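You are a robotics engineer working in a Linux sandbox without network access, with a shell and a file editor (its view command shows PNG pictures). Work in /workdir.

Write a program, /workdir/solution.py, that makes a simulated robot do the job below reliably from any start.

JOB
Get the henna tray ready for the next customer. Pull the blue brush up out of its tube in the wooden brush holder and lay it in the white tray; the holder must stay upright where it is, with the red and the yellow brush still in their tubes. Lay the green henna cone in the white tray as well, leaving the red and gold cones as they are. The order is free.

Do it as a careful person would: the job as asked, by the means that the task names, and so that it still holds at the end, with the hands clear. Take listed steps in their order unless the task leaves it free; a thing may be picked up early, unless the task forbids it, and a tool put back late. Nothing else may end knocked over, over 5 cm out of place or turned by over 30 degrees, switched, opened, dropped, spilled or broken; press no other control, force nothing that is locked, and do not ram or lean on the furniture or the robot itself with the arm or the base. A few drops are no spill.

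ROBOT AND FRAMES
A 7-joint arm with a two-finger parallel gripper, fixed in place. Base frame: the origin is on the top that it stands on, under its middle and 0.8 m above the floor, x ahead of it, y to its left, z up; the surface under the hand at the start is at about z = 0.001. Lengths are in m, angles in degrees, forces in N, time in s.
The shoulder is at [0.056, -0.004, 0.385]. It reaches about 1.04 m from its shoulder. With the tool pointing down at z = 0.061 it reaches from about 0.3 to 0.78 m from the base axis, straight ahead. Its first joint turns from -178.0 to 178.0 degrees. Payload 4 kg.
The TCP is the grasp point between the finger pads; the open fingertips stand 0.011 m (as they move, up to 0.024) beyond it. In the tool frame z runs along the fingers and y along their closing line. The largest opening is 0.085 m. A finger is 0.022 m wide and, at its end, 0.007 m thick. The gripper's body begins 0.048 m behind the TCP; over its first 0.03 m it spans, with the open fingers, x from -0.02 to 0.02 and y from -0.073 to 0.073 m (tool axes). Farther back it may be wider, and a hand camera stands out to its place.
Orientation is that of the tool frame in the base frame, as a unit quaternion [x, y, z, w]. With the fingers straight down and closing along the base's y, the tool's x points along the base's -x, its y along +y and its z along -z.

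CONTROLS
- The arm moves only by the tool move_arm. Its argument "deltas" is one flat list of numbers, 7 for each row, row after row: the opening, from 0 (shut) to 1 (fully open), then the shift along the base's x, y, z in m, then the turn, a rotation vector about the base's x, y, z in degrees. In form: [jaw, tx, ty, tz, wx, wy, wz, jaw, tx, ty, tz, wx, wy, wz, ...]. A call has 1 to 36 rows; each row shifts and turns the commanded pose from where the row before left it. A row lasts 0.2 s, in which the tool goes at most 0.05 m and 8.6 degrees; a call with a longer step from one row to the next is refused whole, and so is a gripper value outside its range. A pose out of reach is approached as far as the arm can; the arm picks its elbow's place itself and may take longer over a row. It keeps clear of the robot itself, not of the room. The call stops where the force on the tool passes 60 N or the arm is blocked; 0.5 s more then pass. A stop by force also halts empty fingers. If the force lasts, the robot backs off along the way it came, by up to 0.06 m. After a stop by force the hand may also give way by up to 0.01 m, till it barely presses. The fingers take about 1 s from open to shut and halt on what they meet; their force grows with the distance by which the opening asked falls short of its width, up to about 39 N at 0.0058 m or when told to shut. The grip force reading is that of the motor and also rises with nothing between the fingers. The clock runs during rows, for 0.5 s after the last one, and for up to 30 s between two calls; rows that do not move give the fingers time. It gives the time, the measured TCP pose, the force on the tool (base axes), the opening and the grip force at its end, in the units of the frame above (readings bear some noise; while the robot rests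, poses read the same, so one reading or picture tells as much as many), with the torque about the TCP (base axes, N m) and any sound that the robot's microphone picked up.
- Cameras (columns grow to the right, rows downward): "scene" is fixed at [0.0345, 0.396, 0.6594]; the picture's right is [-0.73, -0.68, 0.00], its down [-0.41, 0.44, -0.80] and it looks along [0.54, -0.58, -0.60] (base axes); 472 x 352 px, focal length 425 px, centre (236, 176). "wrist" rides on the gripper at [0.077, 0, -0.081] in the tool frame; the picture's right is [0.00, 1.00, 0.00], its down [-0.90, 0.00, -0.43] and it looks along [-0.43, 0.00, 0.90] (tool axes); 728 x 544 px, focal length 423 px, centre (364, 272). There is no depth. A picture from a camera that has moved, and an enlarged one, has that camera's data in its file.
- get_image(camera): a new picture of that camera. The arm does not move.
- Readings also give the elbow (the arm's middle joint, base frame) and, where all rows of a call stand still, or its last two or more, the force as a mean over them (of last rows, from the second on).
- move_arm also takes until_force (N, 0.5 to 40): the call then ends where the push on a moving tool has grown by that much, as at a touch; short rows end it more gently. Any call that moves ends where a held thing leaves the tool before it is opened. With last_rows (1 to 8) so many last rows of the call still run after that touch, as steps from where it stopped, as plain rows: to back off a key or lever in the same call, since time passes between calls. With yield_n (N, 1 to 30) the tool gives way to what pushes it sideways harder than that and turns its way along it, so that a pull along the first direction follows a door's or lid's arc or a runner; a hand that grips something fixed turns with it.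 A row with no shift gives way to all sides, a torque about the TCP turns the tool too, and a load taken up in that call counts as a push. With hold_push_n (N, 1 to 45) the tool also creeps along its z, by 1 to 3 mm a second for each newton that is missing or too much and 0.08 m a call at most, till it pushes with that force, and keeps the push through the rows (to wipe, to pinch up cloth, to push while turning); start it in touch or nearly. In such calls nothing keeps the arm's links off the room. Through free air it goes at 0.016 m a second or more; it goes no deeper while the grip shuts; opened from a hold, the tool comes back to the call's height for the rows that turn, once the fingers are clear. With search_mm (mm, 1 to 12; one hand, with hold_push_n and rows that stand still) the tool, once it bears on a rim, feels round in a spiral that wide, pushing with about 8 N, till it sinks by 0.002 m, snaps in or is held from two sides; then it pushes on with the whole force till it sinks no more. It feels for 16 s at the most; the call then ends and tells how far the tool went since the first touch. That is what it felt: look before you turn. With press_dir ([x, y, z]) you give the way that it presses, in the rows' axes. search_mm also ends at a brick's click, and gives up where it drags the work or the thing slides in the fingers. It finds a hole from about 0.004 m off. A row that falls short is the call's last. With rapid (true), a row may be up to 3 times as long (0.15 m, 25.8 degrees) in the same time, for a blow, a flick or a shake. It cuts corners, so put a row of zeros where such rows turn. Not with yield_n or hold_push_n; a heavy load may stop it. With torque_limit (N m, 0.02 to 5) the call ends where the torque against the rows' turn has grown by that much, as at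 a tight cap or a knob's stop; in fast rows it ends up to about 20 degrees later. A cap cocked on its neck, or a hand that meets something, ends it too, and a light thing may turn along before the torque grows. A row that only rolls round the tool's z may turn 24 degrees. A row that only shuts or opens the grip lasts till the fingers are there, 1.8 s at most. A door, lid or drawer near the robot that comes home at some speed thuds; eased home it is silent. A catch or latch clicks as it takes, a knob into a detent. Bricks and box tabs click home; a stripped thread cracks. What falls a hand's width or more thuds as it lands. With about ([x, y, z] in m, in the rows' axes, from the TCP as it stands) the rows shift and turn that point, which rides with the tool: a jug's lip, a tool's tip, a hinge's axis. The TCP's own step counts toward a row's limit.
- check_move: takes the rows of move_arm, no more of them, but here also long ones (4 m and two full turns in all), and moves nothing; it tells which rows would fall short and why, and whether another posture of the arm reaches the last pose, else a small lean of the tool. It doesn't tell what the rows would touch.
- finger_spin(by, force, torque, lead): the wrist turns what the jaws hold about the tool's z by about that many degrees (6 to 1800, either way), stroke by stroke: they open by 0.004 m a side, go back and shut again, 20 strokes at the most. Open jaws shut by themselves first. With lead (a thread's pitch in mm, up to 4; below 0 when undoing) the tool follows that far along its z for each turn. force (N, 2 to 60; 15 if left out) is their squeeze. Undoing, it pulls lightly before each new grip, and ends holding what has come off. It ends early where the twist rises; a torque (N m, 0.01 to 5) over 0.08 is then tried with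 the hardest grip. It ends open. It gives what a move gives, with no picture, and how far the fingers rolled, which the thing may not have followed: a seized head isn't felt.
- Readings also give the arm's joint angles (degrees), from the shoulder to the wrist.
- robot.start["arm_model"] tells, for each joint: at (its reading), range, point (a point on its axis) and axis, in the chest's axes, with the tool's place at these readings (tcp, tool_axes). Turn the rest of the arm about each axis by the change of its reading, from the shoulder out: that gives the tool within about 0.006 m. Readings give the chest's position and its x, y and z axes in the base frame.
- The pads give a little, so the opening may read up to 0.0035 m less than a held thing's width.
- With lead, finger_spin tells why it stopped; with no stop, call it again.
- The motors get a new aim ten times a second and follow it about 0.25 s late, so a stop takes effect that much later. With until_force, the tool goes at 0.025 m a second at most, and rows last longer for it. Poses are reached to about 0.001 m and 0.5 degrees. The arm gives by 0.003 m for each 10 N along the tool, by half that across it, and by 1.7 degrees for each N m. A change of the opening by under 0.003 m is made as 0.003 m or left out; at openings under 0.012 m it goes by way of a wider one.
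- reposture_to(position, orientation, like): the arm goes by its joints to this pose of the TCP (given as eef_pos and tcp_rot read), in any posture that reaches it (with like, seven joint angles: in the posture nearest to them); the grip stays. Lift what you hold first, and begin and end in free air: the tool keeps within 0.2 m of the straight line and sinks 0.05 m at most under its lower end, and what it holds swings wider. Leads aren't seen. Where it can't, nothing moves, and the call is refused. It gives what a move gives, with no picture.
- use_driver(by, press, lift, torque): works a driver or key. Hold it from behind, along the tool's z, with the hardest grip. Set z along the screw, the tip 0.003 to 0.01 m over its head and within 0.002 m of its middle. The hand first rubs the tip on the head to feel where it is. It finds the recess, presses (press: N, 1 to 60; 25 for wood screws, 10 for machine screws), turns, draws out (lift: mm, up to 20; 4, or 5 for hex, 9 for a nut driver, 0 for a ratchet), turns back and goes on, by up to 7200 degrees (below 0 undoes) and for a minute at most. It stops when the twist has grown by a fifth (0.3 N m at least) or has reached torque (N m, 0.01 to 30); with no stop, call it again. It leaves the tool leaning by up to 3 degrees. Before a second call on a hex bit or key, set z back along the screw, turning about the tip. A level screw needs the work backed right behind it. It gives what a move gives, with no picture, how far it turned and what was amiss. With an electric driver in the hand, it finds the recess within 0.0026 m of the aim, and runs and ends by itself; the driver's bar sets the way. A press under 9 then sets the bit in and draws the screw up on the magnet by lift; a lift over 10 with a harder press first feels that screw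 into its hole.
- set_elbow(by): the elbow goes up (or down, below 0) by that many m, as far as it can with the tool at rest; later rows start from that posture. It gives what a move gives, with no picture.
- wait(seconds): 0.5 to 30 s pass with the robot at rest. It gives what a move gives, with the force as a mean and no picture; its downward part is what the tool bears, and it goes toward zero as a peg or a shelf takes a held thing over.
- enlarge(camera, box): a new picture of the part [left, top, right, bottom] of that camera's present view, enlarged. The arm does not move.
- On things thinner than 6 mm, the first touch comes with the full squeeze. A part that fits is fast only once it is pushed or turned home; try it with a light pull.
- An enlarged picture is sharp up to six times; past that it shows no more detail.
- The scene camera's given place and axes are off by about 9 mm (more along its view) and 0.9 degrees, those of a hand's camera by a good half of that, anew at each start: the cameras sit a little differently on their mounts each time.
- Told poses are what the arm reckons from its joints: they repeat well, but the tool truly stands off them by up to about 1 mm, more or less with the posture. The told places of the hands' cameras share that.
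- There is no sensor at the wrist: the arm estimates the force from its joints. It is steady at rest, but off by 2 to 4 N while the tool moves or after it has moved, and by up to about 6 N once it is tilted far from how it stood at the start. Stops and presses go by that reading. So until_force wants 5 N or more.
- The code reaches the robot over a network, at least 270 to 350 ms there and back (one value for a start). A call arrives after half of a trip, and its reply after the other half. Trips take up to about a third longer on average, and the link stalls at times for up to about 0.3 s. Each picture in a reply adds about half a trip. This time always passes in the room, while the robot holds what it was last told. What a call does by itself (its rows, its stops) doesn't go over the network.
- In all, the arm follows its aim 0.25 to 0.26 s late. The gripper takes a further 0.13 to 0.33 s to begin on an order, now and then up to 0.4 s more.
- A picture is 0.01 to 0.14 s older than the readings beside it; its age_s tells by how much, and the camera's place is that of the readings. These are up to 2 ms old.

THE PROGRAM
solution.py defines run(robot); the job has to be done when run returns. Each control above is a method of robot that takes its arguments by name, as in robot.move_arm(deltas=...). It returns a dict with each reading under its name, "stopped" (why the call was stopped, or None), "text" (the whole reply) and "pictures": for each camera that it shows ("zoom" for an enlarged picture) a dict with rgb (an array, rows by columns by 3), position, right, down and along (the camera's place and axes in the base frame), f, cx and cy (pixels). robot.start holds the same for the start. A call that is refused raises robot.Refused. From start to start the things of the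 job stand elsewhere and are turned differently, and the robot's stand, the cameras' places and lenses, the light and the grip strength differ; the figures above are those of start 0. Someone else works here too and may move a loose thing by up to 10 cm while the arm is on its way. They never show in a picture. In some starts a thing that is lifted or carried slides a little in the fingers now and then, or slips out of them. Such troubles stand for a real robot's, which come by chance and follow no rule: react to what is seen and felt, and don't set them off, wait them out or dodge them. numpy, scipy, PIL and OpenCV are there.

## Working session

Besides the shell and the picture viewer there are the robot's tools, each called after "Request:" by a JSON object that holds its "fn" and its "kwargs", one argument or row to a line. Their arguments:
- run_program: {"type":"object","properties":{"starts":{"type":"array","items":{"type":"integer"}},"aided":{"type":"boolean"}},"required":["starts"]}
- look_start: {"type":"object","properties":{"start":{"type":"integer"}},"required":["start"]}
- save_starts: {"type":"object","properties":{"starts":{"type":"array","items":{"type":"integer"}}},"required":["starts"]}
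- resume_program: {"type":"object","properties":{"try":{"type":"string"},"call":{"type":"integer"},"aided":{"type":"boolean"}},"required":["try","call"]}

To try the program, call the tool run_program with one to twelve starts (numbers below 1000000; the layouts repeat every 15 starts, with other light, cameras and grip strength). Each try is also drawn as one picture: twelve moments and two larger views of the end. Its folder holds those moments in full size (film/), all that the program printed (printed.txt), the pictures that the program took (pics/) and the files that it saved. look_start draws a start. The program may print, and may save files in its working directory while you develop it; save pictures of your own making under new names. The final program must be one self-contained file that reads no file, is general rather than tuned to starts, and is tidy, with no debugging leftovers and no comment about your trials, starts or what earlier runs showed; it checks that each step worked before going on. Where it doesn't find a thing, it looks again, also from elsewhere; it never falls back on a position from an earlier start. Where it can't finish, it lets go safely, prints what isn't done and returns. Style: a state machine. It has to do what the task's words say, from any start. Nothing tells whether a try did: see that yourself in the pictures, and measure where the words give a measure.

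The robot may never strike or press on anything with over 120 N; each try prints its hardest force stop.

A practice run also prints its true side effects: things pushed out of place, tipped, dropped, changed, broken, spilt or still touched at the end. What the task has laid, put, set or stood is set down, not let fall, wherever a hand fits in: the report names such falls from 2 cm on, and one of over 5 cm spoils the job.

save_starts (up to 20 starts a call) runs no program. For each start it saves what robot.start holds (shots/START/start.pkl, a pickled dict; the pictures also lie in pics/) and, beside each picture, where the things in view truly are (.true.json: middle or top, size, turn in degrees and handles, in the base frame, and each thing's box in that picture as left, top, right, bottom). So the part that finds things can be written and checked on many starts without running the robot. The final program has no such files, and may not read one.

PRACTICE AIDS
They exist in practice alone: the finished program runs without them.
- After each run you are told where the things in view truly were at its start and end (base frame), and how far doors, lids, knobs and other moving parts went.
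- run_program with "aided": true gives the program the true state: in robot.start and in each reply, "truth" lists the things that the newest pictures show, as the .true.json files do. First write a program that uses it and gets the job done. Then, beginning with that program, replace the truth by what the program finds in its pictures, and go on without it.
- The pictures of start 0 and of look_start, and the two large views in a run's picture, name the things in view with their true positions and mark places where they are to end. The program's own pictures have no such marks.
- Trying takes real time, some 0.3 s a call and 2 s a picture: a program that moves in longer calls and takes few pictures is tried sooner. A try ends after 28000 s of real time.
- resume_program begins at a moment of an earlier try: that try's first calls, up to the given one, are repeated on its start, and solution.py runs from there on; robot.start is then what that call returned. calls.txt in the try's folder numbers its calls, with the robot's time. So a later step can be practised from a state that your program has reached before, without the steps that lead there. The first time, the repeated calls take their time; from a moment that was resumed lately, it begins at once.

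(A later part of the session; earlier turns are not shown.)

```bash
cd /workdir && wc -l solution.py && ls runs | tail -15 && cat dev/meas.py && printf '%s\n' "2007 .694 -.178 -99 .715 -.211 155 .654 -.2 -9" "2008 .708 -.172 -99 .724 -.218 154 .666 -.192 -10" "2009 .621 -.133 177 .594 -.108 87 .59 -.168 -94" "2010 .782 -.168 78 .815 -.147 145 .757 -.116 -11" "2011 .774 -.125 117 .779 -.084 26 .714 -.088 -153" "2012 .766 -.168 47 .814 -.178 136 .762 -.126 138" "2013 .663 -.095 78 .69 -.078 -12 .633 -.057 -12" "2014 .667 -.174 -139 .659 -.216 138 .612 -.178 133" "2015 .738 -.164 -43 .784 -.156 63 .736 -.21 47" "2016 .69 -.119 36 .722 -.122 123 .693 -.067 -54" "2017 .673 -.224 -46 .707 -.244 26 .661 -.274 39" "2018 .756 -.186 67 .807 -.16 -38 .731 -.146 156" | python dev/meas.py
```

```text
1433 solution.py
019_start1015
019_start1016
022_start1013
023_start2007
023_start2008
023_start2009
023_start2010
023_start2011
023_start2012
023_start2013
023_start2014
023_start2015
023_start2016
023_start2017
023_start2018
import numpy as np,sys
def room(tx,ty,ta,x,y,a,half):
    d=np.array([-np.sin(np.radians(a)),np.cos(np.radians(a))]); c,s=np.cos(np.radians(ta)),np.sin(np.radians(ta))
    e=np.array([[x-tx,y-ty]])+np.array([[half],[-half]])*d
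    return 1000*(np.array([.161,.091])-np.abs(e@np.array([[c,-s],[s,c]]))).min()
for l in sys.stdin:
    v=[float(x) for x in l.split()]
    print(int(v[0]),'brush ends %.0f mm inside, cone ends %.0f mm inside'%(room(*v[1:4],*v[4:7],.085),room(*v[1:4],*v[7:10],.07)))
2007 brush ends 42 mm inside, cone ends 55 mm inside
2008 brush ends 37 mm inside, cone ends 51 mm inside
2009 brush ends 48 mm inside, cone ends 53 mm inside
2010 brush ends 30 mm inside, cone ends 45 mm inside
2011 brush ends 42 mm inside, cone ends 31 mm inside
2012 brush ends 48 mm inside, cone ends 58 mm inside
2013 brush ends 54 mm inside, cone ends 54 mm inside
2014 brush ends 43 mm inside, cone ends 47 mm inside
2015 brush ends 30 mm inside, cone ends 56 mm inside
2016 brush ends 52 mm inside, cone ends 51 mm inside
2017 brush ends 42 mm inside, cone ends 42 mm inside
2018 brush ends 32 mm inside, cone ends 51 mm inside
```

```bash
cd /workdir && ls runs/023_start2009 && for s in 2009 2013 2015 2016; do echo "== $s"; cat runs/023_start$s/printed.txt; done
```

```text
calls.txt
film
film.png
pics
printed.txt
solution.py
== 2009
lift: the blue brush slipped out of the fingers
carry: the blue brush slipped out of the fingers
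carry: the blue brush slipped out of the fingers
Done: the green cone and the blue brush lie in the tray.
== 2013
approach: the green cone does not show where it was seen before
lift: the green cone slipped out of the fingers
carry: the blue brush sits differently in the fingers
Done: the green cone and the blue brush lie in the tray.
== 2015
lift: the blue brush slipped out of the fingers
Done: the green cone and the blue brush lie in the tray.
== 2016
lower: the blue brush is not down on the tray's floor
Done: the green cone and the blue brush lie in the tray.
```

View /workdir/runs/023_start2009/film.png

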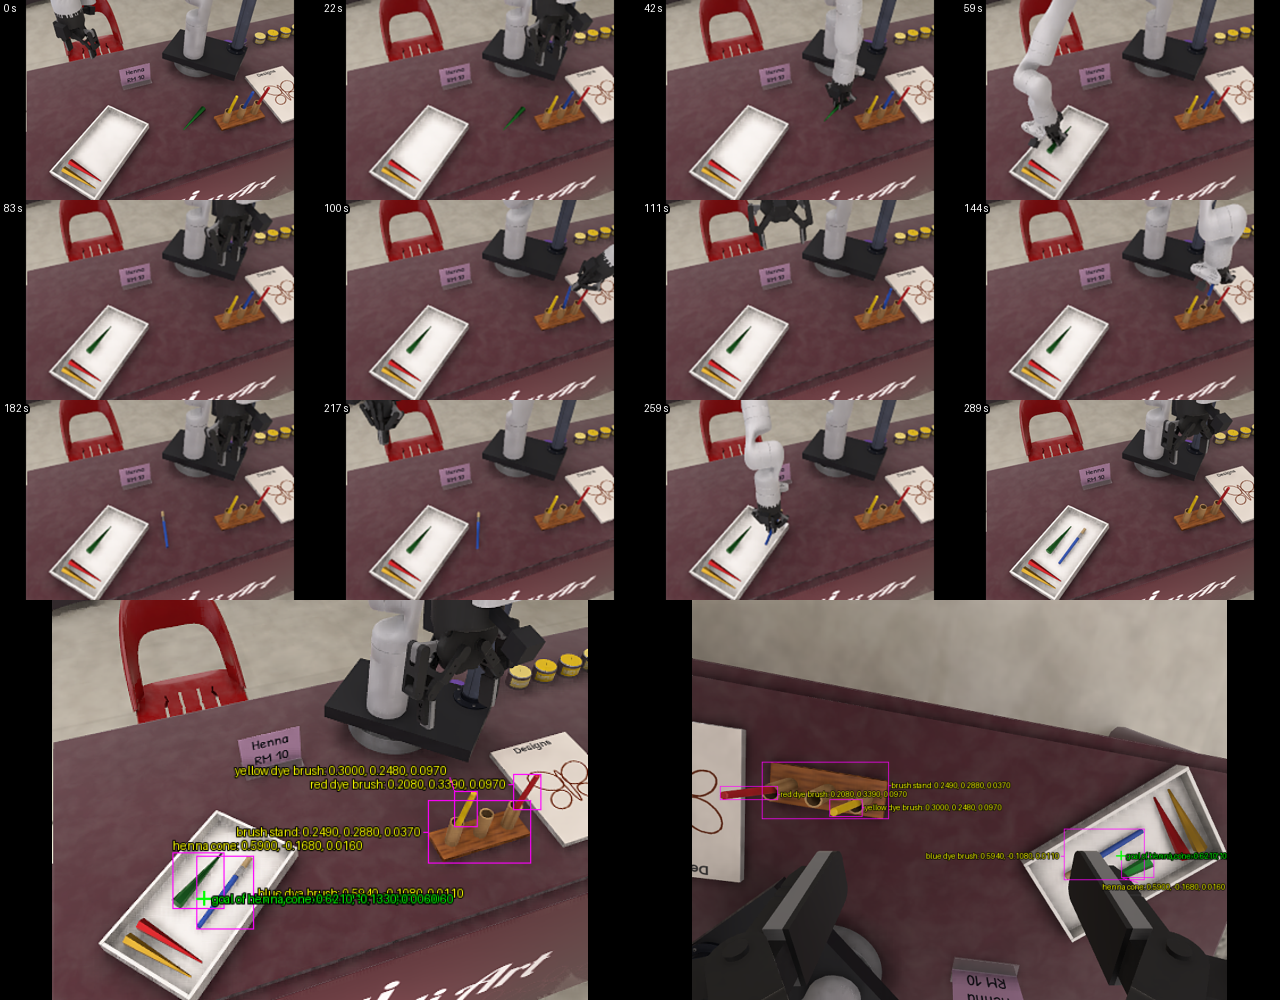

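View /workdir/runs/023_start2015/film.png

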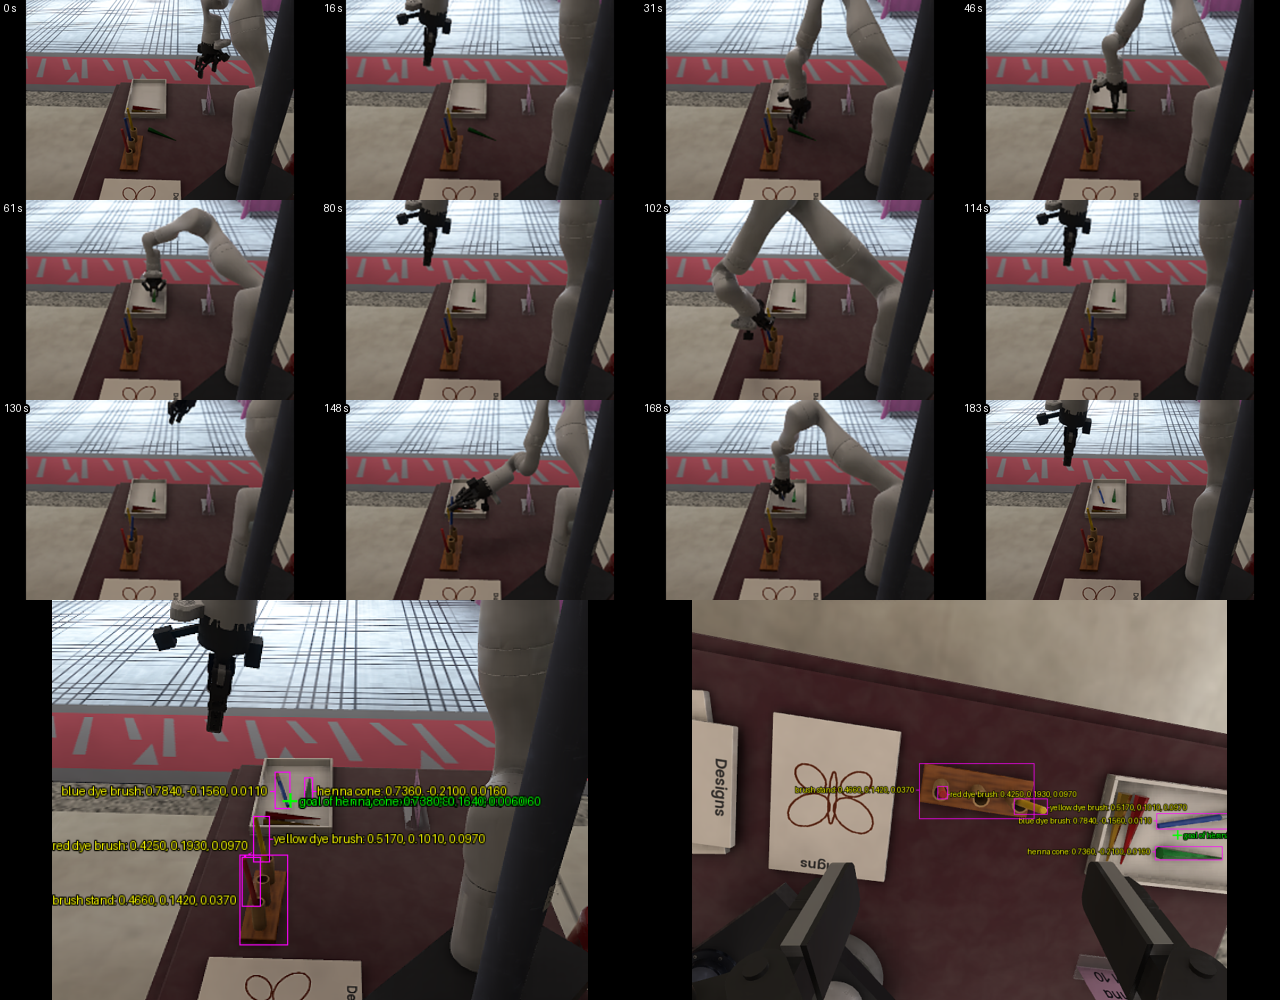

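View /workdir/runs/023_start2016/film.png

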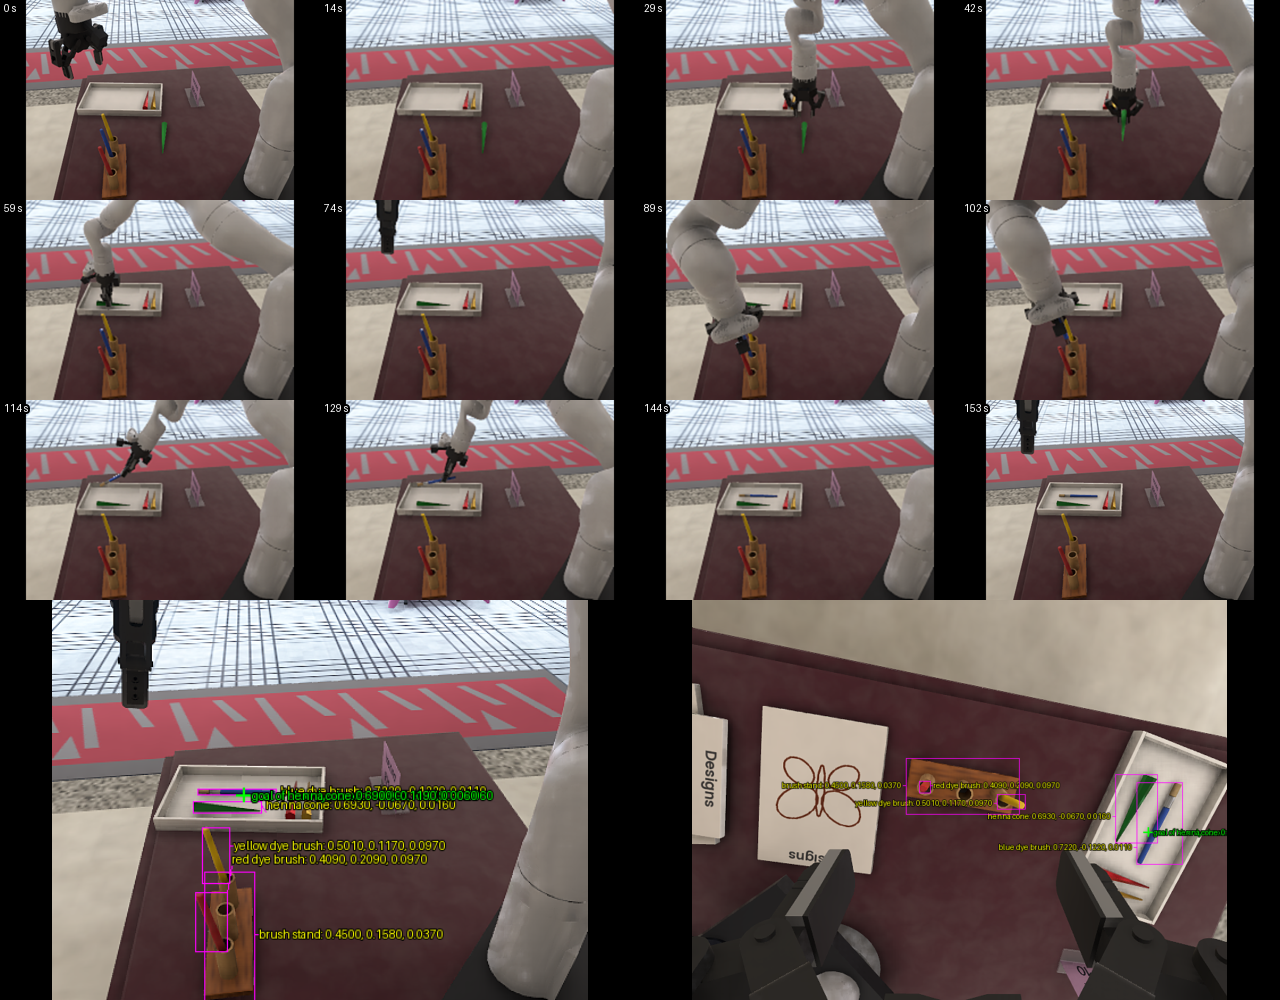

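View /workdir/runs/023_start2013/film.png

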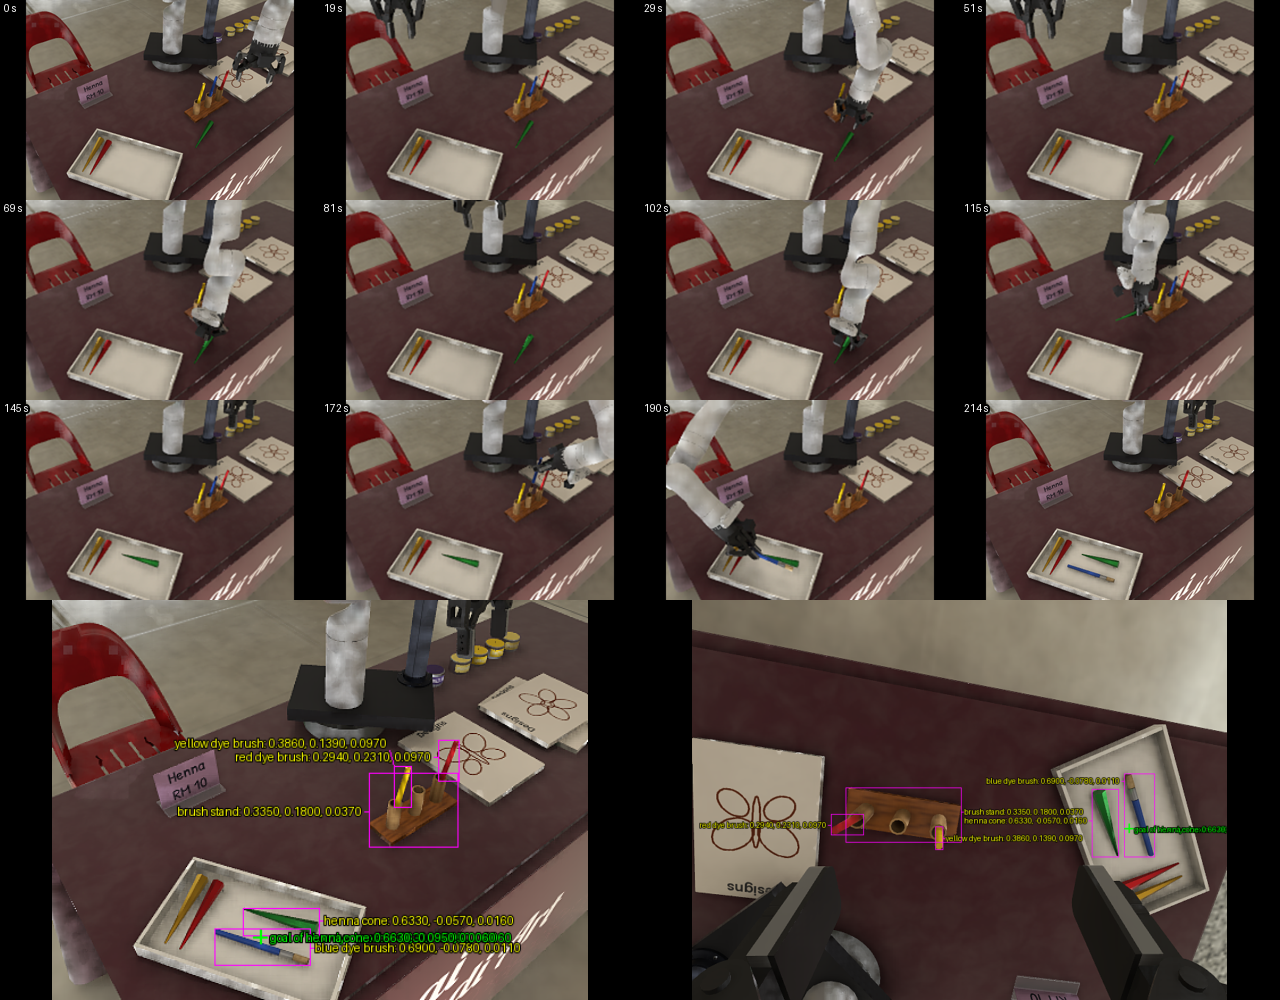

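```bash
cd /workdir && cmp solution.py runs/023_start2009/solution.py && echo "same as tried" && python -m py_compile solution.py && grep -nE "open\(|np\.load|pickle|truth|imwrite|imread|\.save\(" solution.py; grep -nE "^(import|from) " solution.py
```

```text
same as tried
7:import itertools
9:import cv2
10:import numpy as np
11:from scipy.optimize import least_squares
12:from scipy.spatial import cKDTree
13:from scipy.spatial.transform import Rotation
```

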